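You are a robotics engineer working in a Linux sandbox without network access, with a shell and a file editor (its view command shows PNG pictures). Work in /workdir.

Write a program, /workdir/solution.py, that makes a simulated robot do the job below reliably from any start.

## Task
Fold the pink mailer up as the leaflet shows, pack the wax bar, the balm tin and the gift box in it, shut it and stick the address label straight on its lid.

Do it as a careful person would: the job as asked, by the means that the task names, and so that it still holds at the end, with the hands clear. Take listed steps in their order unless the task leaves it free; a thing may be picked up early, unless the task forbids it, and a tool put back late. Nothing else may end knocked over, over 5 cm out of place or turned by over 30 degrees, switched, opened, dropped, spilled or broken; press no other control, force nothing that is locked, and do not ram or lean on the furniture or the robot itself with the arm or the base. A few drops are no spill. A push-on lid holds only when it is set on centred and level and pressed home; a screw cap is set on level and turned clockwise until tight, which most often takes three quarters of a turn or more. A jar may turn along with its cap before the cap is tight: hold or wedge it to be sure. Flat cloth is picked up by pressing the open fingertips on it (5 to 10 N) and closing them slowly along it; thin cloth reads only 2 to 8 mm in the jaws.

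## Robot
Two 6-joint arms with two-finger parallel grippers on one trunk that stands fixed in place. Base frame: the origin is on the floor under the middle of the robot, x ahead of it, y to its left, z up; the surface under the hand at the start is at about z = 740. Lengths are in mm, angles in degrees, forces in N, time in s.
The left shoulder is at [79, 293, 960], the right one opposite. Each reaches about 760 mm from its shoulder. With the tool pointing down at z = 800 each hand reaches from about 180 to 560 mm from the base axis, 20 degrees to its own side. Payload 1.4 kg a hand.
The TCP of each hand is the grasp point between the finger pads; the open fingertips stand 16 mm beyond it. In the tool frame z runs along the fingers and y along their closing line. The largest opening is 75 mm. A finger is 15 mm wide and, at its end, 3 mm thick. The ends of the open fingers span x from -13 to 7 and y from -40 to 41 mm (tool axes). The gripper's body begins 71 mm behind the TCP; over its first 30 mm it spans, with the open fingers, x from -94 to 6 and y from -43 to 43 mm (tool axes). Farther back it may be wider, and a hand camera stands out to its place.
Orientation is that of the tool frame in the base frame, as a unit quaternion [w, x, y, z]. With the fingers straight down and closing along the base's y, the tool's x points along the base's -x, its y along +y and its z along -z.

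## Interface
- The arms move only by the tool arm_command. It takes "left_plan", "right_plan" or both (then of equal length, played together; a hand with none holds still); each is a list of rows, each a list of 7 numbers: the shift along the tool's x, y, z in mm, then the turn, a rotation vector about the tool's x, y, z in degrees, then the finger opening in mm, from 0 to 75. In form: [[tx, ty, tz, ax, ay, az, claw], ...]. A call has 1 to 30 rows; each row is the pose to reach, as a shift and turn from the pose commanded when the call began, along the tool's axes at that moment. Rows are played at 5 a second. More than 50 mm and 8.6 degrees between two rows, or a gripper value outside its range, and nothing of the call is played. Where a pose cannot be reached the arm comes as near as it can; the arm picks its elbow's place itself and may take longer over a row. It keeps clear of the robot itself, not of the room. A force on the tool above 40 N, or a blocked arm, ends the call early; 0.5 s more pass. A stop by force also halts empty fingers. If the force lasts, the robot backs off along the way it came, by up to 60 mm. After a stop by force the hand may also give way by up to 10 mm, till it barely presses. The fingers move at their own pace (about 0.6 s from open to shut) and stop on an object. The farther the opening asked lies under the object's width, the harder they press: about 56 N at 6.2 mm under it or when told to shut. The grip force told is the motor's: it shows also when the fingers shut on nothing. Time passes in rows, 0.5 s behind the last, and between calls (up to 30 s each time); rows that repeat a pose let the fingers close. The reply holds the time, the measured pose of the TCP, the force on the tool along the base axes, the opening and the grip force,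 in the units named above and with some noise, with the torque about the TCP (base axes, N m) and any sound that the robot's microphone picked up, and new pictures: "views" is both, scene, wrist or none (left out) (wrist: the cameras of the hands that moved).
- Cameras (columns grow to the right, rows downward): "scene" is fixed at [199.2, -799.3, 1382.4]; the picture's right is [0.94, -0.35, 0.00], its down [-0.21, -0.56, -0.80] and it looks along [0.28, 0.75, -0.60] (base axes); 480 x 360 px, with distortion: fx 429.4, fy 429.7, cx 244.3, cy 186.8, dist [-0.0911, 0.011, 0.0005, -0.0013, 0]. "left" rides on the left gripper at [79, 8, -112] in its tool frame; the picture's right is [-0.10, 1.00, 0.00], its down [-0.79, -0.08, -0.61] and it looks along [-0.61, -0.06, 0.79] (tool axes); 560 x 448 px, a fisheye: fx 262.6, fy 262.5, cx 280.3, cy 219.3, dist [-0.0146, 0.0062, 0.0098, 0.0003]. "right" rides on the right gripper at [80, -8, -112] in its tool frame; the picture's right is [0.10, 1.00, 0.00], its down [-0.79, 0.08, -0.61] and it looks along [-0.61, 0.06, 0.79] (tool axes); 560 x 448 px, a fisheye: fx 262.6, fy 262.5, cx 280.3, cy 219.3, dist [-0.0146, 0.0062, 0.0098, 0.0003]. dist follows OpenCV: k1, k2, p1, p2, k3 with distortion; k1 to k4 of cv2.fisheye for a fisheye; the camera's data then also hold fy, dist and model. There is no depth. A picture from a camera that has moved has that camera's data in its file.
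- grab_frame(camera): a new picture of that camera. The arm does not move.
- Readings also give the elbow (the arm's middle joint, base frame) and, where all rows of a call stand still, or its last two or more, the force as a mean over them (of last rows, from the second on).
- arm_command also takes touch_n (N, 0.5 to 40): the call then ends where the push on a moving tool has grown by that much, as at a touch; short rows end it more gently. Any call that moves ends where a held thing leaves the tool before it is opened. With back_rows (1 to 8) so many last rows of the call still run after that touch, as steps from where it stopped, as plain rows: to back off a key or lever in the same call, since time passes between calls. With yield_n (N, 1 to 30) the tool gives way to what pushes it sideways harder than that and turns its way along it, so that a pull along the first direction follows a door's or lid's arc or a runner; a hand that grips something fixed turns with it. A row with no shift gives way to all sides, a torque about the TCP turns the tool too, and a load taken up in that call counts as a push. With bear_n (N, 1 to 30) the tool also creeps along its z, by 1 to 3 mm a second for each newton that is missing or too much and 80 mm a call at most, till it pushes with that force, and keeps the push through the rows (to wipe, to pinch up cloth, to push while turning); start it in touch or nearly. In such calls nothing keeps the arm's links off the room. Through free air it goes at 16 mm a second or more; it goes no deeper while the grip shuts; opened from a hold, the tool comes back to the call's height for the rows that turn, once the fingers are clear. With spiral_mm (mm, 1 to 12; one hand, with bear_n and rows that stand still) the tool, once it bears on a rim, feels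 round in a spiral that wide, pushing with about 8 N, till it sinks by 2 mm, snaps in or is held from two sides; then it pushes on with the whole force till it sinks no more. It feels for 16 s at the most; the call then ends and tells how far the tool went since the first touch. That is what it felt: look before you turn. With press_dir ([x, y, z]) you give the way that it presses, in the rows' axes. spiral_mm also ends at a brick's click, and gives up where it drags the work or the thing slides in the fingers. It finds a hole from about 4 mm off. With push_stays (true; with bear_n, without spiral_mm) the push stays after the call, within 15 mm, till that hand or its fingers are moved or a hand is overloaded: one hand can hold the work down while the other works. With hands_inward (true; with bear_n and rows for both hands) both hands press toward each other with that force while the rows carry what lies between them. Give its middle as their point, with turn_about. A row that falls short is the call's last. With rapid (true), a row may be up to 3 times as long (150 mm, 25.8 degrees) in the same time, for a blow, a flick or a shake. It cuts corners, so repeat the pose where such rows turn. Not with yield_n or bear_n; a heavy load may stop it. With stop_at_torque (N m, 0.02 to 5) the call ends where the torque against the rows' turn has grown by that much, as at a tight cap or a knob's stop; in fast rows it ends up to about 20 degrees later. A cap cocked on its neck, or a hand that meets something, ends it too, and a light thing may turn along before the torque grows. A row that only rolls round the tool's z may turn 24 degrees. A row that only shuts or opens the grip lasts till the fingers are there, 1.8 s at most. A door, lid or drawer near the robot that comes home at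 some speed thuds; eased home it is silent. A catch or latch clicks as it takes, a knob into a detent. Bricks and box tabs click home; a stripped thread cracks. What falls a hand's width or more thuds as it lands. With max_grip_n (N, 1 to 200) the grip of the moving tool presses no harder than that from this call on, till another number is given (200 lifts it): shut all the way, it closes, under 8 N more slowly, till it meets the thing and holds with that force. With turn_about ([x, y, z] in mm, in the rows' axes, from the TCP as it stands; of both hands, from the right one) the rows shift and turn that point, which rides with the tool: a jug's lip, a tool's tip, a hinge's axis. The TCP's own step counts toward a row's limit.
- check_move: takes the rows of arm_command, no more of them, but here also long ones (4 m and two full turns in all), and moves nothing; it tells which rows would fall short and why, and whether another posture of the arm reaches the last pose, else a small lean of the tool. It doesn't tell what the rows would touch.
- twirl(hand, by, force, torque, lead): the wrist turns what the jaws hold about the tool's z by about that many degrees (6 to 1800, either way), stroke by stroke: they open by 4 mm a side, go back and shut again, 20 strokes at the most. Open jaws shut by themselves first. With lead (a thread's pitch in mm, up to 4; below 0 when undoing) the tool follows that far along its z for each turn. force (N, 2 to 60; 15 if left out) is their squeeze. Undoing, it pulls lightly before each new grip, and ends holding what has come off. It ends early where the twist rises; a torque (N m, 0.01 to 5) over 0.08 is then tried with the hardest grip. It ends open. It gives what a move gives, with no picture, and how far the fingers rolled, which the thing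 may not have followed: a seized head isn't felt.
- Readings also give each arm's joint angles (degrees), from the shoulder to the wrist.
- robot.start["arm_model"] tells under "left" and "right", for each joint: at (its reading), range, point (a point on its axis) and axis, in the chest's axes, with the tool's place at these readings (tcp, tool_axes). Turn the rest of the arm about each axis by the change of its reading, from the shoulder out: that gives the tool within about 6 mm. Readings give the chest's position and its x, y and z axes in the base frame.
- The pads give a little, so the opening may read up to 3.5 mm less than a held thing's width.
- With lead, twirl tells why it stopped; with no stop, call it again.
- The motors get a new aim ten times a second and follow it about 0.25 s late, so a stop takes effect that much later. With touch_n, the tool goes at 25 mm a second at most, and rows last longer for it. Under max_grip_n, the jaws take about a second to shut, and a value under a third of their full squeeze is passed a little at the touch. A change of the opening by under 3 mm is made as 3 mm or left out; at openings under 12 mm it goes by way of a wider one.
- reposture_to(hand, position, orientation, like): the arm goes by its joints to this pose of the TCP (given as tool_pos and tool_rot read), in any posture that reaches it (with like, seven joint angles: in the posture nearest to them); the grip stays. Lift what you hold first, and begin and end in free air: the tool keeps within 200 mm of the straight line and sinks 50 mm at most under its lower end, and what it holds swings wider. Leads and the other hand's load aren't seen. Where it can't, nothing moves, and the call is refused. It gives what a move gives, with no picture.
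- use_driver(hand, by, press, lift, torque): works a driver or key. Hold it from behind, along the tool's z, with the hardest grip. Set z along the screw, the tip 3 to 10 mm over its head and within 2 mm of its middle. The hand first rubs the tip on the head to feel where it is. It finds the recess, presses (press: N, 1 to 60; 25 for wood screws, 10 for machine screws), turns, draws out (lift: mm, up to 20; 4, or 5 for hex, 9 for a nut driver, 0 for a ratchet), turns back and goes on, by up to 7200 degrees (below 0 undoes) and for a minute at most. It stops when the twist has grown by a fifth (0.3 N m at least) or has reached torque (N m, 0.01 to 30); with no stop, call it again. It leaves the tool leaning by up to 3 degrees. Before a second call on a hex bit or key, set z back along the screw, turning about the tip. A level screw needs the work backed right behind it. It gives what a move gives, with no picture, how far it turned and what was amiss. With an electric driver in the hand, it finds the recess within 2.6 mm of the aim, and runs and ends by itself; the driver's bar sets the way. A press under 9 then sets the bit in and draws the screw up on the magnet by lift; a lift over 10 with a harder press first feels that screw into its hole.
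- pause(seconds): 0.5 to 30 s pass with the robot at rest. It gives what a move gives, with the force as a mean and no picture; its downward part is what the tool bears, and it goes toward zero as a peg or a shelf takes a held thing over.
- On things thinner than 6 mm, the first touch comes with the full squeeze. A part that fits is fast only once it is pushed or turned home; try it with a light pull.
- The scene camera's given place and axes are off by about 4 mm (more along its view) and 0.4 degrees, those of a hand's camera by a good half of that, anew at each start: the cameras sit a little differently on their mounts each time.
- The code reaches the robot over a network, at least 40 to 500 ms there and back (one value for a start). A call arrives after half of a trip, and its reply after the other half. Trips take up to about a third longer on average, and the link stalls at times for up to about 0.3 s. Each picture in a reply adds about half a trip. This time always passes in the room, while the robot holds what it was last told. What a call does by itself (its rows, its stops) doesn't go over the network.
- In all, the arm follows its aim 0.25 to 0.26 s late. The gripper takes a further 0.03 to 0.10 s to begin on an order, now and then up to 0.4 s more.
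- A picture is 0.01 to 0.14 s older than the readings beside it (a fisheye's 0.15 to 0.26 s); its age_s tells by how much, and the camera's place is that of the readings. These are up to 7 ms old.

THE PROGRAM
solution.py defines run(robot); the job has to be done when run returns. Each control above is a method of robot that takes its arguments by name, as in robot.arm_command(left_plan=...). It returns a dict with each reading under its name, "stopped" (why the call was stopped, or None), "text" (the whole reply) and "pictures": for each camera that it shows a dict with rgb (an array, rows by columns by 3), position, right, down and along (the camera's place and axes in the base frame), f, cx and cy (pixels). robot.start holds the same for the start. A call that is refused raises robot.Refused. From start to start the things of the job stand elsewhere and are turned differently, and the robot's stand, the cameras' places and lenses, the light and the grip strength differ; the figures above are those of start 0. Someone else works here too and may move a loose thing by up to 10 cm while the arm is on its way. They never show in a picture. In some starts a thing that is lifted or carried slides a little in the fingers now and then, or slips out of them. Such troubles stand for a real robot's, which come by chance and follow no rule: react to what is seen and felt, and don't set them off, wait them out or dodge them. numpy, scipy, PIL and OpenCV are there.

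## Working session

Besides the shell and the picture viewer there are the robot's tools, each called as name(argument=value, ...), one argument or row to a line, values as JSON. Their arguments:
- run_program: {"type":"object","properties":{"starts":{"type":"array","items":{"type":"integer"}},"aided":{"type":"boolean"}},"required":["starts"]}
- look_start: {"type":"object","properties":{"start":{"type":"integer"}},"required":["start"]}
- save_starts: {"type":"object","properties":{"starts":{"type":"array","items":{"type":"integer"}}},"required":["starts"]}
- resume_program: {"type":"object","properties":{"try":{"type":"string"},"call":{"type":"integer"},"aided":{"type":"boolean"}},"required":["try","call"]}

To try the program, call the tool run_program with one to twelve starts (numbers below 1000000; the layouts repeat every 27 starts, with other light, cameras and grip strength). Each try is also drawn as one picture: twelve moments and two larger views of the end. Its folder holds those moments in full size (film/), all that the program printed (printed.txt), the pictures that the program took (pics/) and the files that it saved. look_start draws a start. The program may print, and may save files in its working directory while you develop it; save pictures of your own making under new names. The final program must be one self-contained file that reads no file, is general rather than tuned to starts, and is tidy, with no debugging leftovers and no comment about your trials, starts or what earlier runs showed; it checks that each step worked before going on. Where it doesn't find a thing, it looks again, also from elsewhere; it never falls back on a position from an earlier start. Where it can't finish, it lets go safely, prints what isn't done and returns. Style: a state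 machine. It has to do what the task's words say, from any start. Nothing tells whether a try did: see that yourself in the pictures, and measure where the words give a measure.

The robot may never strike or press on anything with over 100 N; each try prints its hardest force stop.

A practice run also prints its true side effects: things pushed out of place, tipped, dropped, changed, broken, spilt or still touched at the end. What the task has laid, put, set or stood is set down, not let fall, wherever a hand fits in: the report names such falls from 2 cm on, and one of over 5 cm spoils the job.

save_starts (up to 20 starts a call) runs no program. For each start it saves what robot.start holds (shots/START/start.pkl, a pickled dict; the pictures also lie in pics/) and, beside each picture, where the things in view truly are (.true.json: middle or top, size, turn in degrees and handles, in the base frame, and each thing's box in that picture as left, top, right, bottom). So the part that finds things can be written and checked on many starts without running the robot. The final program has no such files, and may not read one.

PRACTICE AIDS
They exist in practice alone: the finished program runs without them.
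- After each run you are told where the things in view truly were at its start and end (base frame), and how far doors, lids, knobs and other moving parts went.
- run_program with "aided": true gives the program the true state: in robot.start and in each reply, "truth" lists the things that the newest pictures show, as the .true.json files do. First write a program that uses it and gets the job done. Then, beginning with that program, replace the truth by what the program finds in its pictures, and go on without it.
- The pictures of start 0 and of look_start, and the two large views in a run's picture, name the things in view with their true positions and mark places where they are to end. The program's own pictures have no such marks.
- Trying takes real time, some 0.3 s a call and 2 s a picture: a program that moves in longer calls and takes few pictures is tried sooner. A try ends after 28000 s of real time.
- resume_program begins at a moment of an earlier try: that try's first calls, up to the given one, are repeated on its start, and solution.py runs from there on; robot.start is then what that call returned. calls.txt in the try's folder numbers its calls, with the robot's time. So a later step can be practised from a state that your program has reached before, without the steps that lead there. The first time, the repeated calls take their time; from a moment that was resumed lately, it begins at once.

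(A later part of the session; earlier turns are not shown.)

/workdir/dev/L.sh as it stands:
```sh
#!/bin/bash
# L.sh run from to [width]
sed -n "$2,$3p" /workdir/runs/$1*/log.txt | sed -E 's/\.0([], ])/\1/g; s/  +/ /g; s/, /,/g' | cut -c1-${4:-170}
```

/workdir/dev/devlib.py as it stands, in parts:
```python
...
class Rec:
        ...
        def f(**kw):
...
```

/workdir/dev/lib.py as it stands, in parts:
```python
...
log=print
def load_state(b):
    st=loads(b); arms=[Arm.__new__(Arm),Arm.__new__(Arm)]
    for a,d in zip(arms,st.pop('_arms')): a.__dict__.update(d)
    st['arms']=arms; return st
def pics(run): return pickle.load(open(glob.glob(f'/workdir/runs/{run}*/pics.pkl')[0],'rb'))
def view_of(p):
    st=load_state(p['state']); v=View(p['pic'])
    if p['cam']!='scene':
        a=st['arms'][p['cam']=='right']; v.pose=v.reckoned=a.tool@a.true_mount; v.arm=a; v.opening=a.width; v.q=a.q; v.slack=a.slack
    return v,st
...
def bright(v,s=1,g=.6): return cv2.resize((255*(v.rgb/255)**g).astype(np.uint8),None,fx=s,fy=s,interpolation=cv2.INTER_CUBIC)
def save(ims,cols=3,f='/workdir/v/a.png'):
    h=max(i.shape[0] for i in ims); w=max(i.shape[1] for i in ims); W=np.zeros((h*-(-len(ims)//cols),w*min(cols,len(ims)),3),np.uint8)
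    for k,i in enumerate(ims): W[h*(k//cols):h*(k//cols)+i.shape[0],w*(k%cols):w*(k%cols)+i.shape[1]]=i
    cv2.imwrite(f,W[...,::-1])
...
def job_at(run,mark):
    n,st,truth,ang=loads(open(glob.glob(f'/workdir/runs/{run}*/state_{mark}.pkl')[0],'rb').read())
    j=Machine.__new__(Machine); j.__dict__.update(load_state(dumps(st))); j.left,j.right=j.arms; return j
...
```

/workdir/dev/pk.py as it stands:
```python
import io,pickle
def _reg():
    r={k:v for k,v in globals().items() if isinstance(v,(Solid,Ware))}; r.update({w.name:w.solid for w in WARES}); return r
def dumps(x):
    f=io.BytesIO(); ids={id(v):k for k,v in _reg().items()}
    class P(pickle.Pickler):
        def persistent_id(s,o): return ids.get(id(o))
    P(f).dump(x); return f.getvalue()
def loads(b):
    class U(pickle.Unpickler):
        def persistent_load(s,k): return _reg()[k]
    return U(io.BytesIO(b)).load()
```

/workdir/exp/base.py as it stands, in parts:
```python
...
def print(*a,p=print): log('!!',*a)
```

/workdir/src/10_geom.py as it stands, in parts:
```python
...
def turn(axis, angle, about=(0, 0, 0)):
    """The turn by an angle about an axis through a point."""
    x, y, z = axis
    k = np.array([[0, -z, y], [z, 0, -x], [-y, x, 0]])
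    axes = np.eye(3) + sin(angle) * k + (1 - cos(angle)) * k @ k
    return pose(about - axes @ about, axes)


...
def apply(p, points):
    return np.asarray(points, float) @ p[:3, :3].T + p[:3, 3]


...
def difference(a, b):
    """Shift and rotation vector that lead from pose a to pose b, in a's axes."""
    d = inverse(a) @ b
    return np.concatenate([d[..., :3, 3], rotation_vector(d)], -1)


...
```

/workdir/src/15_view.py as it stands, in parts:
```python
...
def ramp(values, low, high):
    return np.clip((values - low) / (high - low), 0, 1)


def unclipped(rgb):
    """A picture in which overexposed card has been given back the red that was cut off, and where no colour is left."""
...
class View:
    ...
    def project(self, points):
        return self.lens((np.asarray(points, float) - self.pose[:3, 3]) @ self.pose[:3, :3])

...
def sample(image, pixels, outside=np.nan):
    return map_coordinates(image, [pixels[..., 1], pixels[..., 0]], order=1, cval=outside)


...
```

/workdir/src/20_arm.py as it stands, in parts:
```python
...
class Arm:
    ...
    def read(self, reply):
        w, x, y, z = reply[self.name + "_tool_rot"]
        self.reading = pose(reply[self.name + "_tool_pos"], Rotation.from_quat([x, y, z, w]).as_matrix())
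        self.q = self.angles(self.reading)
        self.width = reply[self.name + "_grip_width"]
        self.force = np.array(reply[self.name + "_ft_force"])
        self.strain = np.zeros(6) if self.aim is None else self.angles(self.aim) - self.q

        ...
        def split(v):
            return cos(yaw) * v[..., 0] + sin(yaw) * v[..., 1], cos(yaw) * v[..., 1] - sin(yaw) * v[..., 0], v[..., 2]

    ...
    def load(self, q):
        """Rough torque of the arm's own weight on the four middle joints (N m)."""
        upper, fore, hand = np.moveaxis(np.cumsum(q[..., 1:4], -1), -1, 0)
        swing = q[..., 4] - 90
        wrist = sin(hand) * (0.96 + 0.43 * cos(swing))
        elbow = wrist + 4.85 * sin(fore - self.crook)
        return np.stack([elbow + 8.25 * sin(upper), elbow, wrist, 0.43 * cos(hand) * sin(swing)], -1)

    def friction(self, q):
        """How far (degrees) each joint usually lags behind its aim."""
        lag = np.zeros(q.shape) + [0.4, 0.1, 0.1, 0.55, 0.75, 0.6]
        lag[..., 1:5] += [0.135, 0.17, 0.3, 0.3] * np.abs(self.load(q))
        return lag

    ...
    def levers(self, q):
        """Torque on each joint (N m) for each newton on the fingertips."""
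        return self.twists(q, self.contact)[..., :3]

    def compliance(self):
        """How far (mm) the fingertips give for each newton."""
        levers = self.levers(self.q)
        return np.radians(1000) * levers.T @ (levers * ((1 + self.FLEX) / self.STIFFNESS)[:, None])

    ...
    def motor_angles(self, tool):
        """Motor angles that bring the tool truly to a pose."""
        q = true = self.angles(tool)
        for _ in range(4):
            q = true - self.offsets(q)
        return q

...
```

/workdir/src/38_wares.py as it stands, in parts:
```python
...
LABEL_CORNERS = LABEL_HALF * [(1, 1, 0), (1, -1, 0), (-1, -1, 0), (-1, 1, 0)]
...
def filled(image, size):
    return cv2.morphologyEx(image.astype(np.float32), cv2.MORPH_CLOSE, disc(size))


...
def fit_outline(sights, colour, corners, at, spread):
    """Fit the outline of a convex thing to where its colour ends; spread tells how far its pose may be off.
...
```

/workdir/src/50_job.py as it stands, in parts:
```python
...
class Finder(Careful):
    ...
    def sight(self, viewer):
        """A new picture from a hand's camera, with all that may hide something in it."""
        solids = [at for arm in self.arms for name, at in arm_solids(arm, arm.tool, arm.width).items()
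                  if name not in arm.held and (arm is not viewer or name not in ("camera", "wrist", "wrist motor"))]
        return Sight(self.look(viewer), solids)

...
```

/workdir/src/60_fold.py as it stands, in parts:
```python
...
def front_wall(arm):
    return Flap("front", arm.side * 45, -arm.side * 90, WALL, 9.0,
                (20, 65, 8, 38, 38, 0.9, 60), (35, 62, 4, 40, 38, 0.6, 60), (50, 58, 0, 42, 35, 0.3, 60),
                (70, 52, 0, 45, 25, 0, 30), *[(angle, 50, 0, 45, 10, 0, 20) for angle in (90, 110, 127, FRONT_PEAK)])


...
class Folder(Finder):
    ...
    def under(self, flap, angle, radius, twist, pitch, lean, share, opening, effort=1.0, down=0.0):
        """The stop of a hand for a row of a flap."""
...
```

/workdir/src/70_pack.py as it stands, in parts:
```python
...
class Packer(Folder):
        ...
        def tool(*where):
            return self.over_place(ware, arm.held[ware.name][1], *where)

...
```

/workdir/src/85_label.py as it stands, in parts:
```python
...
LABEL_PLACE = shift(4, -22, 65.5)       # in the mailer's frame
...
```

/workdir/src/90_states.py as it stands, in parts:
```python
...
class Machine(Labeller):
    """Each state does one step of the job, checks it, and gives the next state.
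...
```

```bash
cd /workdir && dev/L.sh 128 1 30; python3 - <<'E'
exec(open('dev/lib.py').read())
ims=[]
for p in pics('128')[-3:]:
    v,st=view_of(p); a=v.arm; f=front_wall(a); ims.append(cv2.resize(bright(v)[130:230,150:400],None,fx=4,fy=4,interpolation=cv2.INTER_CUBIC))
save(ims,1)
E
```

```text
[73] seen (410,-117,4) [ 0.6 0.8 -0.3] sh1.00 
[76] land 0 toe [-129.7 -45.6 1. ] goal [-129.3 -45. 0. ] heel [-131.4 -57.5 1.1] F (2,0,11) [410,-119] -86.0
[78] (0.3,5) 0 toe [-131.9 -44.2 0.8] goal [-120.6 -45. 1. ] heel [-133.6 -56.1 0.9] F (-6,1,9) [410,-119] -86.0
[80] (0.6,5) 0 toe [-124.2 -44.4 0.1] goal [-120.6 -45. 1. ] heel [-125.8 -56.3 0.1] F (-5,0,0) [410,-119] -86.0
[81] (0.8,4.5) 0 toe [-125. -44.5 0. ] goal [-120.7 -45. 1. ] heel [-126.6 -56.4 -0. ] F (-6,0,2) [410,-119] -86.0
[82] (1,4) 0 toe [-125.8 -44.4 -0.2] goal [-120.7 -45. 1. ] heel [-127.3 -56.3 -0.2] F (-8,1,1) [410,-119] -86.0
[83] (1,3) 0 toe [-125.2 -44.6 -0.3] goal [-120.7 -45. 1. ] heel [-126.7 -56.5 -0.3] F (-8,0,-1) [410,-119] -86.0
[84] (1,2) 0.1 toe [-124.9 -44.6 -0.3] goal [-120.7 -45. 1. ] heel [-126.3 -56.5 -0.4] F (-7,1,-2) [410,-119] -86.0
[86] (1,1) 0.1 toe [-124.7 -44.9 -0.5] goal [-120.7 -45. 1. ] heel [-126.1 -56.8 -0.6] F (-8,0,-2) [410,-119] -85.0
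[87] (1,0) 0.2 toe [-124.4 -45.1 -0.5] goal [-120.7 -45. 1. ] heel [-125.8 -57. -0.5] F (-9,-1,-2) [410,-119] -85.0
[89] (1,-1) 0.8 toe [-124.2 -45.4 0.3] goal [-120.7 -45. 1. ] heel [-125.7 -57.3 0.3] F (-9,0,-1) [410,-119] -85.0
[90] (1,-2) 1 toe [-123.7 -46.1 0.5] goal [-120.7 -45. 1. ] heel [-125.2 -58. 0.5] F (-10,0,-2) [411,-119] -85.0
== mark end 90 t 152.9
real 46.02 cpu 2.66 pics 5
```

View /workdir/v/a.png

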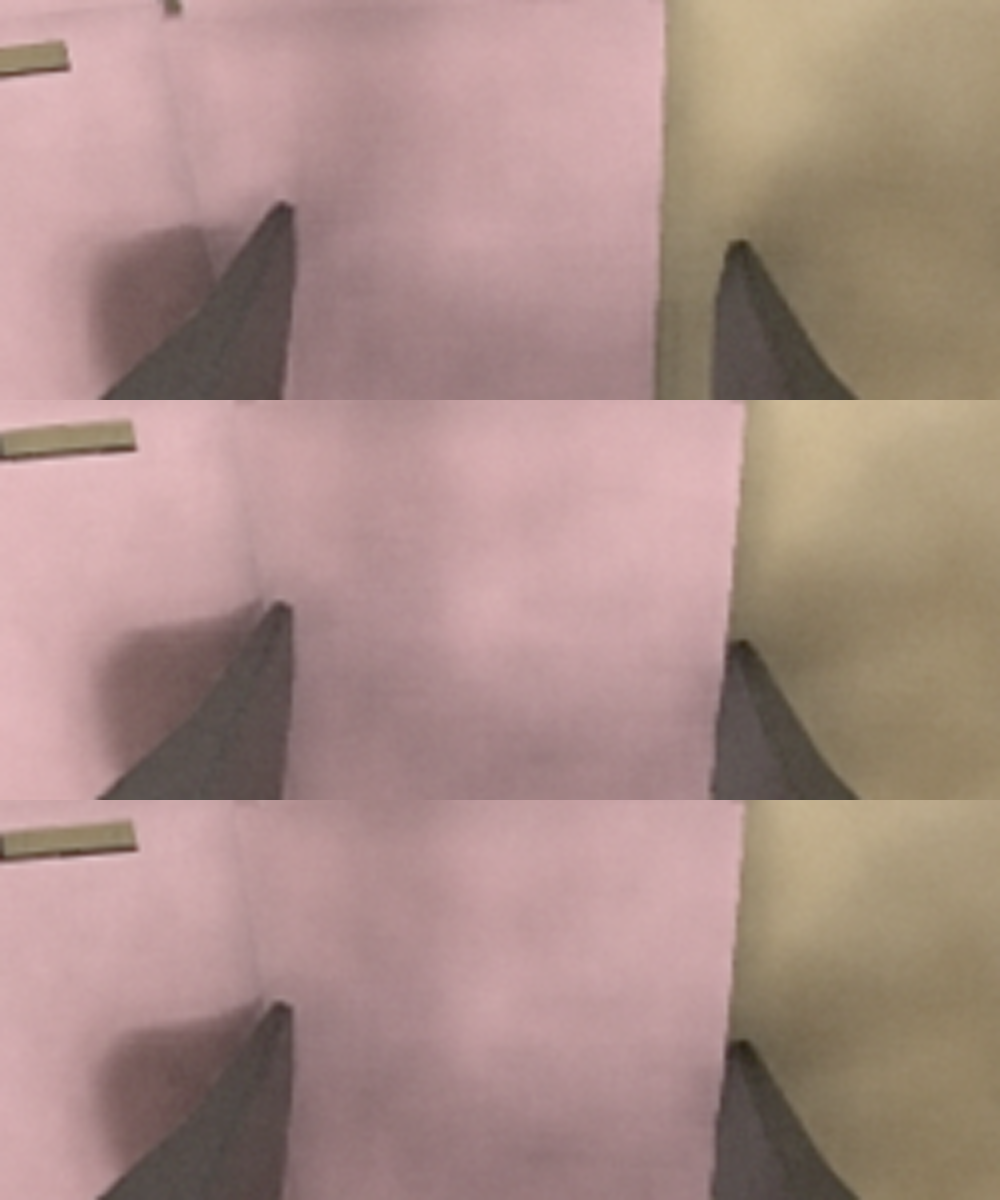

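```bash
cd /workdir && grep -n "STIFFNESS =\|FLEX =\|PLAY =\|FRICTION" src/20_arm.py | head; grep -n -A7 "def friction\|def compliance\|def rest_at" src/20_arm.py; cat > dev/t89.py <<'E'
exec(open('dev/lib.py').read())
j=job_at('125_start24','raising_the_front_wall'); a=j.right; f=front_wall(a)
R=[f.lifting[-1],*f.rows]; S=[j.under(f,*r) for r in R]
q=a.motor_angles(np.array([s.tool for s in S])); P=np.array([s.push for s in S]); d=np.einsum("nji,ni->nj",a.levers(q),P)/a.STIFFNESS
for i in range(1,len(R)):
    print(R[i][0],'loaded',(q+d*(1+a.FLEX))[i,:3]-(q+d*(1+a.FLEX))[i-1,:3],'motor',(q+d*a.FLEX)[i,:3]-(q+d*a.FLEX)[i-1,:3])
a.q=q[3]; print(a.compliance(), a.friction(q[3:4])*a.drag*a.STIFFNESS/np.linalg.norm(a.levers(q[3:4]),axis=2))
E
python3 dev/t89.py
```

```text
23:    STIFFNESS = np.radians([80, 80, 80, 10, 10, 10])         # N m for each degree
24:    PLAY = np.array([0.19, 0.08, 0.02, 0.1, 0.19, 0.2])      # lag behind the motor
25:    FLEX = np.array([0.06, 0.06, 0.06, 0.1, 0.1, 0.1])       # bend of a link for each degree of its motor
126:    def friction(self, q):
127-        """How far (degrees) each joint usually lags behind its aim."""
128-        lag = np.zeros(q.shape) + [0.4, 0.1, 0.1, 0.55, 0.75, 0.6]
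129-        lag[..., 1:5] += [0.135, 0.17, 0.3, 0.3] * np.abs(self.load(q))
130-        return lag
131-
132-    def learn_friction(self, moved):
133-        """After a gentle stop in free air: fit each joint's lag as sense * drag + sag."""
--
143:    def compliance(self):
144-        """How far (mm) the fingertips give for each newton."""
145-        levers = self.levers(self.q)
146-        return np.radians(1000) * levers.T @ (levers * ((1 + self.FLEX) / self.STIFFNESS)[:, None])
147-
148-    def offsets(self, q):
149-        """How far the joints truly stand from their motors' angles."""
150-        e, twists = self.errors, self.twists(q)
--
194:    def rest_at(self, tool):
195-        """Aim at a pose with no lead and no force."""
196-        self.wanted, self.sense, self.push = self.motor_angles(tool), np.zeros(6), np.zeros(3)
197-        self.aim = self.chain(self.wanted)[0]
198-
199-    def aims(self, q, pushes):
200-        """Motor aims for a run of wanted angles and forces; each joint is led by its friction."""
201-        q, pushes = np.vstack([self.wanted, q]), np.vstack([self.push, pushes])
20 loaded [-1.  -2.3  2.8] motor [-0.9 -2.4  2.8]
35 loaded [-1.  -3.8  0.1] motor [-1.5 -4.1 -0.3]
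50 loaded [-3.5 -3.2 -2.1] motor [-3.8 -3.2 -2.2]
70 loaded [-8.1 -0.2 -4.5] motor [-8.2  0.1 -4.3]
90 loaded [ -8.5   2.5 -11.8] motor [ -8.4   2.2 -11.9]
110 loaded [-2.2  3.1 -3. ] motor [-2.2  2.7 -3.3]
127 loaded [-1.4  3.5 -2.1] motor [-1.6  3.1 -2.4]
146 loaded [-1.1  4.3 -1.7] motor [-1.3  3.9 -2.1]
[[5.2 0.2 4.1]
 [0.2 6.2 4.2]
 [4.1 4.2 6.6]] [[1.5 2.9 1.5 0.7 0.6 2.3]]
```

```bash
cd /workdir && cat > dev/t90.py <<'E'
exec(open('dev/lib.py').read())
def paper2(view):
    low, high = view.unclipped.min(-1), view.unclipped.max(-1)
    return filled(ramp(low, 90, 170) * ramp(low / (high + 1), 0.66, 0.86), 7)
ims=[]
for r in sys.argv[1:]:
  for d in sorted(glob.glob(f'runs/{r}_*')):
    L=open(d+'/log.txt').read()
    if 'mark sticking' not in L: continue
    P=pickle.load(open(d+'/pics.pkl','rb')); n0=[int(l.split()[3]) for l in L.split('\n') if 'mark sticking' in l][0]
    p=[p for p in P if p['n']>n0][2]
    j=Machine.__new__(Machine); j.__dict__.update(load_state(p['state'])); j.left,j.right=j.arms
    v=view_of(p)[0]; v.arm=j.left; j.look=lambda a:v; s=j.sight(j.left); held=j.right.held['label'][1]
    ex=j.right.tool@held@turn(Y,6,-15*X)
    bare = apply(j.box@LABEL_PLACE, np.array([(x, y, 0) for x in range(-36, 37, 12) for y in (50, 60, 70)]))
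    def paler(view):
        white = view.rgb.min(-1) / (view.rgb.max(-1) + 10)
        card = np.median(sample(white, view.project(bare)))
        return filled(ramp(white, card + 0.04, card + 0.14)*ramp(view.rgb.min(-1),70,130), 7)
    out=[]
    for f in(paper,paper2,paler):
        at,sh=fit_outline([s],f,LABEL_CORNERS,ex,(8,8,1,1,3,8)); out+=[difference(ex,at)[[0,1,5]].round(),round(sh,2)]
    print(d[5:],*out)
    if out[1]<.42: ims.append(v.rgb[:230,130:430].astype(np.uint8))
save(ims[-8:],4)
E
python3 dev/t90.py 117 120 121 125 | sed -E 's/\. +/ /g; s/\.\]/]/g; s/  +/ /g'
```

```text
117_start14 [ 3 -7 -2] 0.69 [ 3 -7 -2] 0.69 [ 3 -3 -2] 0.4
117_start15 [1 0 0] 0.36 [1 0 0] 0.36 [1 2 1] 0.35
120_start10 [ 4 -3 -3] 0.4 [ 3 -2 -3] 0.38 [ 3 -2 -2] 0.4
120_start12 [ 7 -6 -4] 0.72 [ 6 -6 -3] 0.72 [ 6 -5 -2] 0.64
120_start13 [4 4 2] 0.37 [4 4 2] 0.37 [ 6 1 -2] 0.36
120_start16 [ 5 -7 0] 0.6 [ 5 -7 0] 0.6 [3 1 0] 0.49
120_start18 [ 9 -3 -1] 0.46 [ 9 -3 -2] 0.45 [ 9 -1 -2] 0.45
121_start17 [-0 -3 -3] 0.72 [-0 -3 -3] 0.72 [ 1 -1 -0] 0.35
121_start19 [ 3 -3 -3] 0.64 [ 3 -3 -3] 0.64 [ 4 -2 -2] 0.33
121_start27 [ 8 -7 -2] 0.73 [ 8 -7 -2] 0.73 [ 8 -6 -1] 0.64
121_start28 [ 7 -1 -1] 0.41 [ 7 -1 -1] 0.41 [ 7 -0 -1] 0.36
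121_start29 [ 3 -9 -3] 0.76 [ 3 -9 -3] 0.76 [ 2 -9 -4] 0.76
121_start31 [-0 -3 -3] 0.56 [-0 -3 -3] 0.56 [ 0 -1 -1] 0.32
121_start32 [ 2 -2 -4] 0.58 [ 2 -1 -6] 0.53 [ 1 0 -9] 0.74
121_start34 [ 4 -6 -4] 0.79 [ 4 -6 -4] 0.79 [ 3 -2 -2] 0.41
121_start36 [ 6 -2 -7] 0.76 [ 6 -2 -7] 0.74 [ 9 -3 -9] 0.74
125_start116 [ 2 -4 -8] 0.72 [ 2 -4 -8] 0.72 [ 4 -5 -8] 0.68
125_start133 [ 8 5 -9] 0.28 [ 9 5 -10] 0.32 [ 0 -0 -0] 0.0
125_start138 [ 7 -2 -1] 0.74 [ 7 -3 -3] 0.72 [ 7 -2 -2] 0.82
125_start150 [ 5 0 -5] 0.36 [ 5 0 -5] 0.36 [ 5 -1 -2] 0.41
125_start154 [ 2 -1 -2] 0.36 [ 2 -1 -2] 0.36 [ 3 -0 -1] 0.36
125_start20 [ 5 -0 -1] 0.4 [ 5 -1 -2] 0.41 [ 5 -0 -0] 0.37
125_start23 [ 2 -5 -2] 0.71 [ 2 -5 -2] 0.71 [ 3 -2 -1] 0.42
125_start26 [ 1 -2 -2] 0.4 [ 1 -2 -2] 0.4 [ 3 -2 -5] 0.4
```

View /workdir/v/a.png

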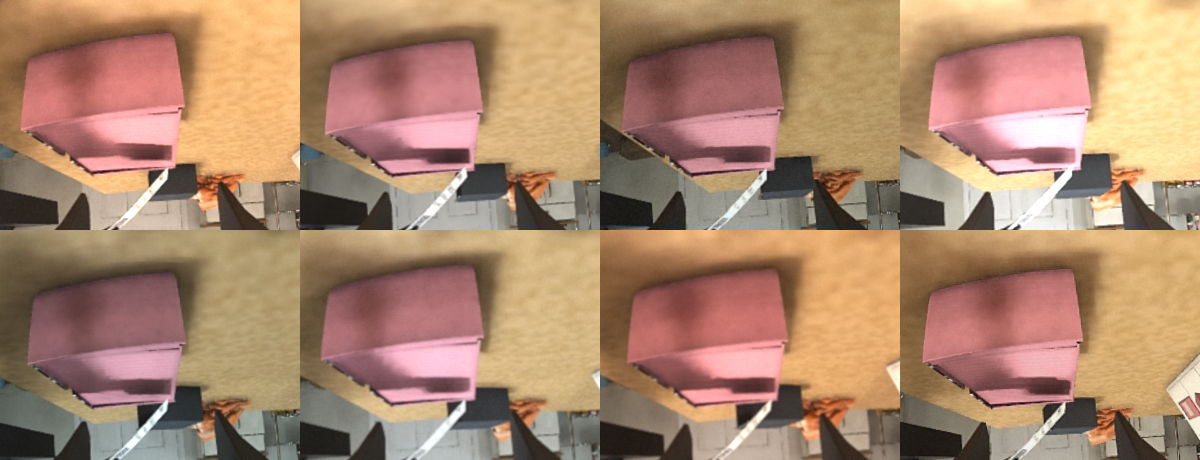

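```bash
cd /workdir && ls src dev exp | head -150 | tr '\n' ' ' && wc -l src/* && cat src/85_label.py
```

```text
dev: L.sh S.sh build.py cam0.py d.sh dd.sh devlib.py dry.py ed.py flat0.py kin0.py last.sh layouts.pkl layouts.py lib.py lib0.py mock.py mont.py pk.py plot.py t1.py t10.py t11.py t12.py t13.py t14.py t15.py t16.py t17.py t18.py t19.py t2.py t20.py t21.py t22.py t23.py t3.py t30.py t31.py t32.py t4.py t40.py t41.py t42.py t43.py t5.py t50.py t51.py t52.py t53.py t54.py t55.py t56.py t57.py t58.py t59.py t6.py t60.py t61.py t62.py t63.py t64.py t65.py t66.py t7.py t70.py t71.py t72.py t73.py t74.py t75.py t76.py t77.py t8.py t80.py t81.py t82.py t83.py t84.py t85.py t86.py t87.py t88.py t89.py t9.py t90.py tr.py tw.py zoom.py  exp: base.py d1.py dryfull.py e1.py e10.py e11.py e12.py e13.py e14.py e15.py e16.py e17.py e18.py e2.py e3.py e4.py e5.py e6.py e7.py e8.py e9.py from.py full.py scoop.py x.py  src: 10_geom.py 15_view.py 20_arm.py 30_mailer.py 35_room.py 37_track.py 38_wares.py 40_motion.py 45_plan.py 50_job.py 60_fold.py 70_pack.py 80_close.py 85_label.py 90_states.py     99 src/10_geom.py
   128 src/15_view.py
   209 src/20_arm.py
   191 src/30_mailer.py
    92 src/35_room.py
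   186 src/37_track.py
   130 src/38_wares.py
   206 src/40_motion.py
    72 src/45_plan.py
   145 src/50_job.py
   376 src/60_fold.py
   101 src/70_pack.py
   188 src/80_close.py
    99 src/85_label.py
   395 src/90_states.py
  2617 total


# ---------------------------------------------------------------- the label

LABEL_PLACE = shift(4, -22, 65.5)       # in the mailer's frame
HANGING_LABEL = block((-45, 47), (-33, 33), (-16, 2))


class Labeller(Closer):

    def turn_mailer(self, angle):
        """Turn the shut mailer to the left, with a finger against each of two opposite corners."""
        def stop(arm, turned, spare, z):
            return self.box @ turn(Z, turned) @ hand_pose((arm.side * (HALF_DEPTH + spare), arm.side * 68, z), -arm.side * 90, 30)

        for arm in self.arms:
            self.reach(arm, stop(arm, 0, 20, 95), 0)
        rows = (0, 20, 45), (0, 7, 45), (angle, 6, 45), (angle, 20, 45), (angle, 20, 95)
        self.together({arm: [stop(arm, *row) for row in rows] for arm in self.arms}, stride=6, twist=2)
        self.box = self.box @ turn(Z, angle)

    def laying(self, held, angle, rise=0.0, back=0.0, opening=None):
        """The stop of a hand that holds the label slanting over its place, the far end down."""
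        label = shift(-back, 0, rise) @ turn(Y, angle, LABEL_HALF * X) @ turn(Y, max(30 - angle, 0), -30 * X)
        return Stop(self.box @ LABEL_PLACE @ label @ inverse(held), opening, angles={"lid": 90, "front": 90, "tuck": 90})

    def take_label(self, arm, least):
        """Pinch the end that overhangs the feeder, and peel the label off."""
        def grasp(roll, askew):
            return turn(Z, askew) @ turn(X, roll) @ hand_pose((0, 0, 0), 0, 90)

        def peeling(askew, roll):
            return [Stop(self.label @ shift(x, 0, z) @ turn(Y, 45) @ grasp(roll, askew), opening) for x, z, opening in
                    ((-75, 25, 30), (-50, 0, 30), (-26, 0, 30), (-26, 10, 30), (-26, 10, 0), (-10, 55, 0), (-10, 95, 0))]

        def way(askew, roll):
            held = inverse(shift(-30) @ grasp(roll, askew))
            return peeling(askew, roll) + [self.laying(held, 36, 30), self.laying(held, 6, 8, 35, 10)]

        del self.things["label"]
        askew, roll = self.roomiest(arm, way, (0, -10, 10, -20, 20), (-90, 90), least=least)
        self.reach(arm, peeling(askew, roll)[0].tool, 30)
        if not self.locate_label(self.sight(arm), self.label):
            raise Trouble("the label has been moved")
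        del self.things["label"]
        stops = peeling(askew, roll)
        self.move(arm, *stops[1:4], stride=5)
        self.note('under')
        self.grip(arm, 0, max_grip_n=25)
        self.note('gripped')
        self.move(arm, *stops[5:], stride=3)
        arm.held = {"label": (HANGING_LABEL, inverse(shift(-30) @ grasp(roll, askew)))}

    def on_label(self, arm, x, y, z, force=0.0):
        return Stop(self.box @ LABEL_PLACE @ hand_pose((x, y, z), -arm.side * 90, 35, 0, HEEL), None, -force * Z, {"lid": 90})

    def lay_label(self, arm):
        """Lay the label down, and hold it with the other hand while the finger slips out from under it."""
        helper, held = self.other(arm), arm.held["label"][1]
        self.reach(helper, self.hand((35, helper.side * 105, 125), -helper.side * 90, 50), 75)
        self.reach(arm, self.laying(held, 36, 30).tool)
        self.track()
        expected = arm.tool @ held @ turn(Y, 6, -15 * X)
        at, share = fit_outline([self.sight(helper)], paper, LABEL_CORNERS, expected, (8, 8, 1, 1, 3, 8))
        self.located(None, at, difference(expected, at), share)
        if share < 0.3:
            raise Slipped("the label is not in the hand")
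        slid = difference(expected, at)[[0, 1, 5]]
        held = held @ on_table(*slid * (0.2 + 0.8 * ramp(np.abs(slid), 6, 12)), 0)      # less may be the camera's error
        self.move(arm, *[self.laying(held, angle) for angle in (36, 30, 22, 14, 6)], stride=3)
        self.note('laid')
        arm.held = {}
        self.reach(helper, self.on_label(helper, 25, 0, 30).tool, 0)
        self.move(helper, *[self.on_label(helper, 25, 0, 0, force) for force in (0, 3, 6, 9)], stride=5)
        self.move(arm, self.laying(held, 6, 3, 0, 10))
        self.move(arm, self.laying(held, 6, 8, 35), self.laying(held, 30, 20, 55), stride=4)
        self.note('out')
        self.reach(arm, self.lookout(arm))

    def smooth_label(self, arm):
        if arm.opening > 0:
            self.reach(arm, self.on_label(arm, 25, 0, 30).tool, 0)
        for y, x in itertools.product((0, 18, -18), (28, -2, -32)):
            self.move(arm, Stop(arm.goal), shift(z=12) @ arm.goal, self.on_label(arm, x, y, 12),
                      *[self.on_label(arm, x, y, 0, force) for force in (0, 3, 6, 9, 9)], stride=6)
        self.unpin(arm, rise=60)

    def label_on_lid(self):
        """The label's offset from its place on the lid, or None where it is not seen there."""
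        def paler(view):
            white = view.rgb[..., 1] / (view.rgb[..., 0] + 10)
            card = np.median(sample(white, view.project(bare)))
            return filled(ramp(white, card + 0.04, card + 0.14), 7)

        place = self.box @ LABEL_PLACE
        bare = apply(place, np.array([(x, y, 0) for x in range(-36, 37, 12) for y in (50, 60, 70)]))
        at, share = fit_outline([*map(self.sight, self.arms)], paler, LABEL_CORNERS, place, (15, 15, 1, 0, 0, 15))
        self.located(None, at, difference(place, at), share)
        return difference(place, at) if share > 0.3 else None
```

```bash
cd /workdir && cat src/90_states.py
```

```text
# ---------------------------------------------------------------- the states

ROOM_TO_ROLL = block((-70, 70), (-245, 245), (50, 110))
ROOM_TO_SHUT = block((-70, 100), (-200, 200), (50, 110))
ROOM_TO_PICK = block((-60, 60), (-52, 52), (70, 250))


class Machine(Labeller):
    """Each state does one step of the job, checks it, and gives the next state.

    A state that raises Trouble is entered again after the hands have made room and looked anew.
    """

    TRIES = 4

    def work(self):
        state, failures = self.finding_the_mailer, Counter()
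        while state:
            try:
                self.attempt = failures[state]
                state = state()
                self.reached(state)
            except Exception as trouble:        # also a refused call, or a fit that fails
                log(*traceback.format_exc().splitlines()[-6:] * (not isinstance(trouble, Trouble)))
                if state != self.making_room:
                    self.interrupted = state
                if isinstance(trouble, Slipped):
                    self.left.held, self.right.held = {}, {}
                print(f"Trouble while {self.interrupted.__name__.replace('_', ' ')}: {trouble}.")
                failures[self.interrupted] += 1
                state = self.making_room if failures[self.interrupted] < self.TRIES else self.giving_up

    def back_off(self, arm):
        """Ease off, open the fingers and draw a hand out of the mailer."""
        arm.holding = None
        if apply(arm.tool, TIP)[2] < TABLE_Z + 165 or arm.width < 70:
            self.let_go(arm, np.clip(arm.width + 12, 36, 75))
            self.move(arm, self.reachable(arm, shift(z=40) @ arm.goal))

    def making_room(self):
        idle = [arm for arm in self.arms if not (arm.holding and arm.width > 0.8) and not arm.held]
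        for arm in idle:
            self.back_off(arm)
        if self.interrupted != self.finding_the_mailer:
            self.inspect(*idle, unsure=self.touched)
        return self.interrupted

    def giving_up(self):
        print(f"Not done: {self.interrupted.__name__.replace('_', ' ')}, and the steps after it.")
        for arm in self.arms:
            with suppress(Trouble, self.robot.Refused):
                for _, held in arm.held.values():
                    self.move(arm, shift(z=TRAY_Z - (arm.tool @ held)[2, 3]) @ arm.goal, stride=6)
            with suppress(Trouble, self.robot.Refused):
                self.back_off(arm)
        return None

    def expect(self, name, least, most=180):
        if not least <= self.angles.get(name, 0) <= most:
            raise Trouble(f"the {name} stands at {self.angles.get(name, 0):.0f} degrees")

    def lacks(self, name, least):
        return self.angles.get(name, 0) < least

    def best_place(self, works=(), room=None, wares=(), yaws=(0,), nearest=0):
        """The handiest place at which the mailer, a room round it and the hands at their stops keep clear of things.

        It leaves room to pack the wares. Also tells whether the present place will do as well.
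        """
        boards = mailer_solids(self.box, self.angles)
        taken = {**self.things, **{ware: (ROOM_TO_PICK, pose(self.wares[ware][:3, 3])) for ware in wares}}
        works = [*works, *[(self.left, Stop(self.over_place(ware, inverse(ware.hold), rise, 8), 56))
                           for ware in wares for rise in (0, 90)]]

        def leeway(change, least):
            if change is not changes[0]:
                least = 2 * gap({name: (solid, change @ at) for name, (solid, at) in boards.items()}, taken, least / 2 + 1)[0] - 2
                if room:
                    least = 2 * gap({"room": (room, change @ self.box)}, self.things, least / 2 + 1)[0] - 2
            for arm, stop in works:
                if least > -20:
                    hand = arm_solids(arm, change @ stop.tool, stop.opening)
                    least = gap(hand, self.things, gap(hand, PLATFORM, least + 5)[0] - 5)[0]
            return least

        places = np.array([self.box] + [on_table(x, y, yaw) for x in range(350, 471, 10) if x >= nearest
                                        for y in range(-170, 120, 8) for yaw in yaws])
        changes = list(places @ inverse(self.box))
        ease = np.min([[18] * len(places)] + [arm.margin(changes @ stop.tool) + 4 for arm, stop in works], 0) * 1.0
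        x, y = places[:, :2, 3].T
        costs = 2 * np.abs(x - 420) + np.abs(y + 10) + 6 * np.abs([heading(place) for place in places])
        best = None
        for i in np.argsort((costs - 30 * ease)[1:]) + 1:
            if best is None or costs[i] - 30 * ease[i] < costs[best] - 30 * ease[best]:
                ease[i] = leeway(changes[i], ease[i])
                best = min(i, best or i, key=lambda k: costs[k] - 30 * ease[k])
        present = leeway(changes[0], ease[0])
        log('   place', np.r_[places[best, :2, 3], heading(places[best]), present, ease[best]].round())
        return places[best], present > min(ease[best], 10) - 4 and x[0] >= nearest - 5

    def place_for(self, arm, flap, **limits):
        rows = [flap.landing, flap.lifting[1], *flap.rows[:4]]
        return self.best_place([(arm, self.under(flap, *row)) for row in rows], **limits)

    def centre_mailer(self, room, wares=()):
        """Carry the mailer, which the hands hold, to its best place."""
        target, _ = self.best_place(room=room, wares=wares)
        if np.abs(difference(self.box, target) * (1, 1, 0, 0, 0, 4)).max() > 12:
            self.carry(target)

    def shift_mailer(self):
        """Move the open mailer by a side wall, if it is in the way or out of place."""
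        self.inspect(*self.arms)
        target, _ = self.best_place(room=ROOM_TO_SHUT, wares=[ware for ware in set(WARES) - self.packed if not self.in_mailer(ware)])
        if np.abs(difference(self.box, target) * (1, 0.7, 0, 0, 0, 3.5)).max() > 14:
            self.take_wall(self.right)
            self.carry(target)
            self.let_go(self.right)
            self.inspect(*self.arms)

    def make_way(self, arm, flap):
        """Bring the blank to where a hand can raise a flap, and pin it with the other hand."""
        other = self.other(arm)
        if arm.holding:
            self.let_go(arm)
            self.inspect(*self.arms)
        target, will_do = self.place_for(arm, flap, yaws=(0, arm.side * 8, arm.side * 16))
        if not will_do:
            if other.holding:
                self.let_go(other)
            self.slide(self.right, target)
            self.inspect(*self.arms)
        self.keep_pinned(other)

    def keep_pinned(self, arm):
        if not arm.holding:
            self.pin(arm)
            self.inspect(self.other(arm))

    def ensure(self, arm, name, least, fold, *how):
        """Make a fold unless it is there, and check it."""
        if self.lacks(name, least):
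            fold(arm, *how)
            self.inspect(arm, unsure=[name])
        self.expect(name, least)

    def finding_the_mailer(self):
        self.find_mailer()
        self.calibrate()
        self.table_edge = self.box[0, 3] - 142
        stand, clarity = find_stand([self.sight(arm) for arm in self.arms], self.box)
        log('stand', stand[:2, 3], heading(stand), clarity)
        if clarity > 0.25:
            self.things["leaflet"] = STAND, stand
        return self.finding_the_other_things

    def finding_the_other_things(self):
        self.find_wares(WARES)
        x, y = self.wares[GIFT][:2, 3] - self.wares[TIN][:2, 3]
        self.things["tray"] = TRAY, on_table(*self.wares[WAX][:2, 3], atan2(y, x))
        self.find_label()
        return self.placing_the_blank

    def placing_the_blank(self):
        """The finger needs some table in front of the blank, so this comes no nearer than it was laid."""
        self.inspect(*self.arms)
        for _ in range(4):
            target, will_do = self.place_for(self.right, front_wall(self.right), nearest=min(self.table_edge + 140, 470))
            if will_do and abs(heading(self.box)) < 12:
                return self.raising_the_front_wall
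            self.drag(target)
            self.inspect(*self.arms)
        raise Trouble("the blank does not come along")

    def raising_the_front_wall(self):
        if self.attempt and self.left.holding and self.lacks("front", 5):
            self.table_edge += 15
            self.let_go(self.left)
            return self.placing_the_blank
        self.keep_pinned(self.left)
        self.ensure(self.right, "front", 60, self.raise_front)
        return self.folding_the_right_ears

    def fold_ears(self, arm):
        self.make_way(arm, back_ear(arm))
        self.ensure(arm, arm.name + " front ear", 58, self.sweep, arm.name + " front ear", -85)
        self.ensure(arm, arm.name + " back ear", 58, self.fold_flat_ear)

    def folding_the_right_ears(self):
        self.fold_ears(self.right)
        return self.folding_the_left_ears

    def folding_the_left_ears(self):
        self.fold_ears(self.left)
        return self.raising_the_left_side

    def fold_side(self, arm):
        if self.lacks(arm.name + " outer", 22):
            self.make_way(arm, side_wall(arm))
        self.ensure(arm, arm.name + " outer", 22, self.raise_side)

    def raising_the_left_side(self):
        self.fold_side(self.left)
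        return self.raising_the_right_side

    def raising_the_right_side(self):
        self.fold_side(self.right)
        self.let_go(self.left)
        self.inspect(self.left)
        return self.raising_the_back_wall

    def raising_the_back_wall(self):
        """The hands take turns at the back ears; each turns the wall as far as its wrist goes."""
        arm = self.left if self.right.holding else self.right
        other = self.other(arm)
        if not arm.holding:
            self.take_ear(arm, "back")
        if other.holding:
            self.centre_mailer(ROOM_TO_ROLL)
            self.let_go(other)
            self.inspect(other)
        angle = self.heave(arm, "back", 88, 7)
        self.inspect(other, unsure=["back"])
        self.expect("back", angle - 15)
        if angle < 20:
            raise Trouble("the back wall does not come up")
        return self.standing_the_walls_upright if arm is self.left and angle > 86 else self.raising_the_back_wall

    def standing_the_walls_upright(self):
        """The side walls fit only while the front and back walls lean out a little."""
        if not self.left.holding:
            return self.raising_the_back_wall
        if not 84 < self.angles["front"] < 89:
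            self.take_ear(self.right, "front")
            self.heave(self.right, "front", *((89, 3) if self.lacks("front", 86) else (87, 0)))
            self.let_go(self.right)
            self.inspect(self.right, unsure=["front"])
            self.expect("front", 81, 93)
        self.hold_ears(self.right)
        self.let_go(self.left)
        self.inspect(self.left, unsure=["front", "back", "left outer"])
        return self.leaning_the_lid_back

    def leaning_the_lid_back(self):
        if not self.right.holding:
            return self.raising_the_back_wall
        if not self.lacks("lid", -12):
            self.lean_lid(self.left)
            self.inspect(self.left, unsure=["lid"])
        self.expect("lid", -45, -12)
        return self.rolling_the_left_wall

    def finish_wall(self, arm):
        """Roll a side wall in and press it till both its tabs click."""
        if arm.name + " inner" not in self.locked:
            if self.clicks < 2:
                self.roll_side(arm)
                self.square_wall(arm)
                self.press_tabs(arm)
            if not self.clicks and not DRY:
                raise Trouble("the tabs do not click home")
            self.lock(*finished_wall(arm))
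            self.clicks = 0
        if not arm.holding:
            self.keep_wall(arm)

    def rolling_the_left_wall(self):
        if not self.right.holding and "left inner" not in self.locked:
            return self.raising_the_back_wall
        self.finish_wall(self.left)
        if self.right.holding:
            self.let_go(self.right)
        self.inspect(self.right, unsure=["right outer"])
        return self.rolling_the_right_wall

    def rolling_the_right_wall(self):
        if not self.left.holding:
            self.keep_wall(self.left)
            self.inspect(self.right)
        self.finish_wall(self.right)
        self.lock("front", "back")
        self.centre_mailer(ROOM_TO_SHUT, WARES)
        for arm, rise in ((self.right, 100), (self.left, 70)):
            if arm.holding:
                self.let_go(arm, rise=rise)
        return self.packing

    def packing(self):
        if self.attempt and not self.left.held:
            self.shift_mailer()
            self.count_contents(self.left)
        ware = next((ware for ware in WARES if ware not in self.packed), None)
        if ware is None:
            return self.folding_the_wings
        if not self.left.held:
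            self.find_wares([ware], self.wares[ware][:2, 3])
            self.pick(self.left, ware)
        self.inspect(self.right)
        self.put(self.left, ware)
        self.count_contents(self.left)
        if ware not in self.packed:
            raise Trouble(f"the {ware.name} does not lie in its place")
        return self.packing

    def folding_the_wings(self):
        for arm in self.arms:
            if arm.holding:
                self.let_go(arm)
        self.shift_mailer()
        if any(self.lacks(wing, 50) for wing in WINGS):
            self.turn_wings()
            self.inspect(*self.arms, unsure=["lid", *WINGS])
        for wing in WINGS:
            self.expect(wing, 50)
        return self.squaring_the_wings

    def squaring_the_wings(self):
        """Creased far enough, the wings spring back to stand square, and then fit between the side walls."""
        peaks = dict.fromkeys(self.arms, 150 + 3 * self.attempt)
        for _ in range(3):
            self.squeeze_wings(peaks)
            self.inspect(*self.arms, unsure=["lid", *WINGS])
            if not any(self.lacks(wing, 84) for wing in WINGS):
                return self.creasing_the_tuck_flap
            peaks = {arm: peak + 3 * self.lacks(arm.name + " wing", 84) for arm, peak in peaks.items()}
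        raise Trouble("the wings do not stay square")

    def steady_mailer(self):
        if not self.left.holding:
            self.take_wall(self.left)
            self.inspect(self.right)

    def creasing_the_tuck_flap(self):
        self.steady_mailer()
        if self.lacks("tuck", 50):
            self.crease_tuck(self.right)
            self.inspect(self.right, unsure=["lid", "tuck"])
        self.expect("tuck", 50)
        return self.tucking_the_flap_in

    def tucking_the_flap_in(self):
        if self.left.holding:
            self.let_go(self.left)
        self.inspect(*self.arms, unsure=["lid", "tuck"])
        self.lock(*WINGS)
        if self.lacks("lid", 66):
            self.pinch_ridge(self.right)
            self.lower_ridge(self.right)
            self.push_home(self.right)
            self.inspect(*self.arms, unsure=["lid", "tuck"])
        self.expect("lid", 66)
        return self.pressing_the_lid_shut

    def pressing_the_lid_shut(self):
        if self.lacks("lid", 66):
            return self.tucking_the_flap_in
        self.ensure(self.right, "lid", 86, self.press_lid)
        return self.taking_the_label

    def taking_the_label(self):
        self.find_label()
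        turned = heading(self.box) > 12
        try:
            self.take_label(self.right, -5 if turned else 6)
        except NoRoom:
            if turned:
                raise
            return self.turning_the_mailer
        return self.sticking_the_label_on

    def turning_the_mailer(self):
        """The wrist cannot turn the label far to the right, so the mailer is turned to meet it."""
        self.turn_mailer(20 - heading(self.box))
        self.inspect(*self.arms)
        if heading(self.box) <= 12:
            raise Trouble("the mailer does not turn")
        return self.pressing_the_lid_shut

    def sticking_the_label_on(self):
        if not self.right.held:
            return self.taking_the_label if self.label_on_lid() is None else self.smoothing_the_label
        self.lay_label(self.right)
        return self.smoothing_the_label

    def smoothing_the_label(self):
        self.smooth_label(self.left)
        self.inspect(self.right, self.left)
        offset = self.label_on_lid()
        if offset is None:
            raise Trouble("the label is not on the lid")
        if abs(offset[5]) > 8:
            print(f"Not done: the label sticks {abs(offset[5]):.0f} degrees askew.")
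        return None
```

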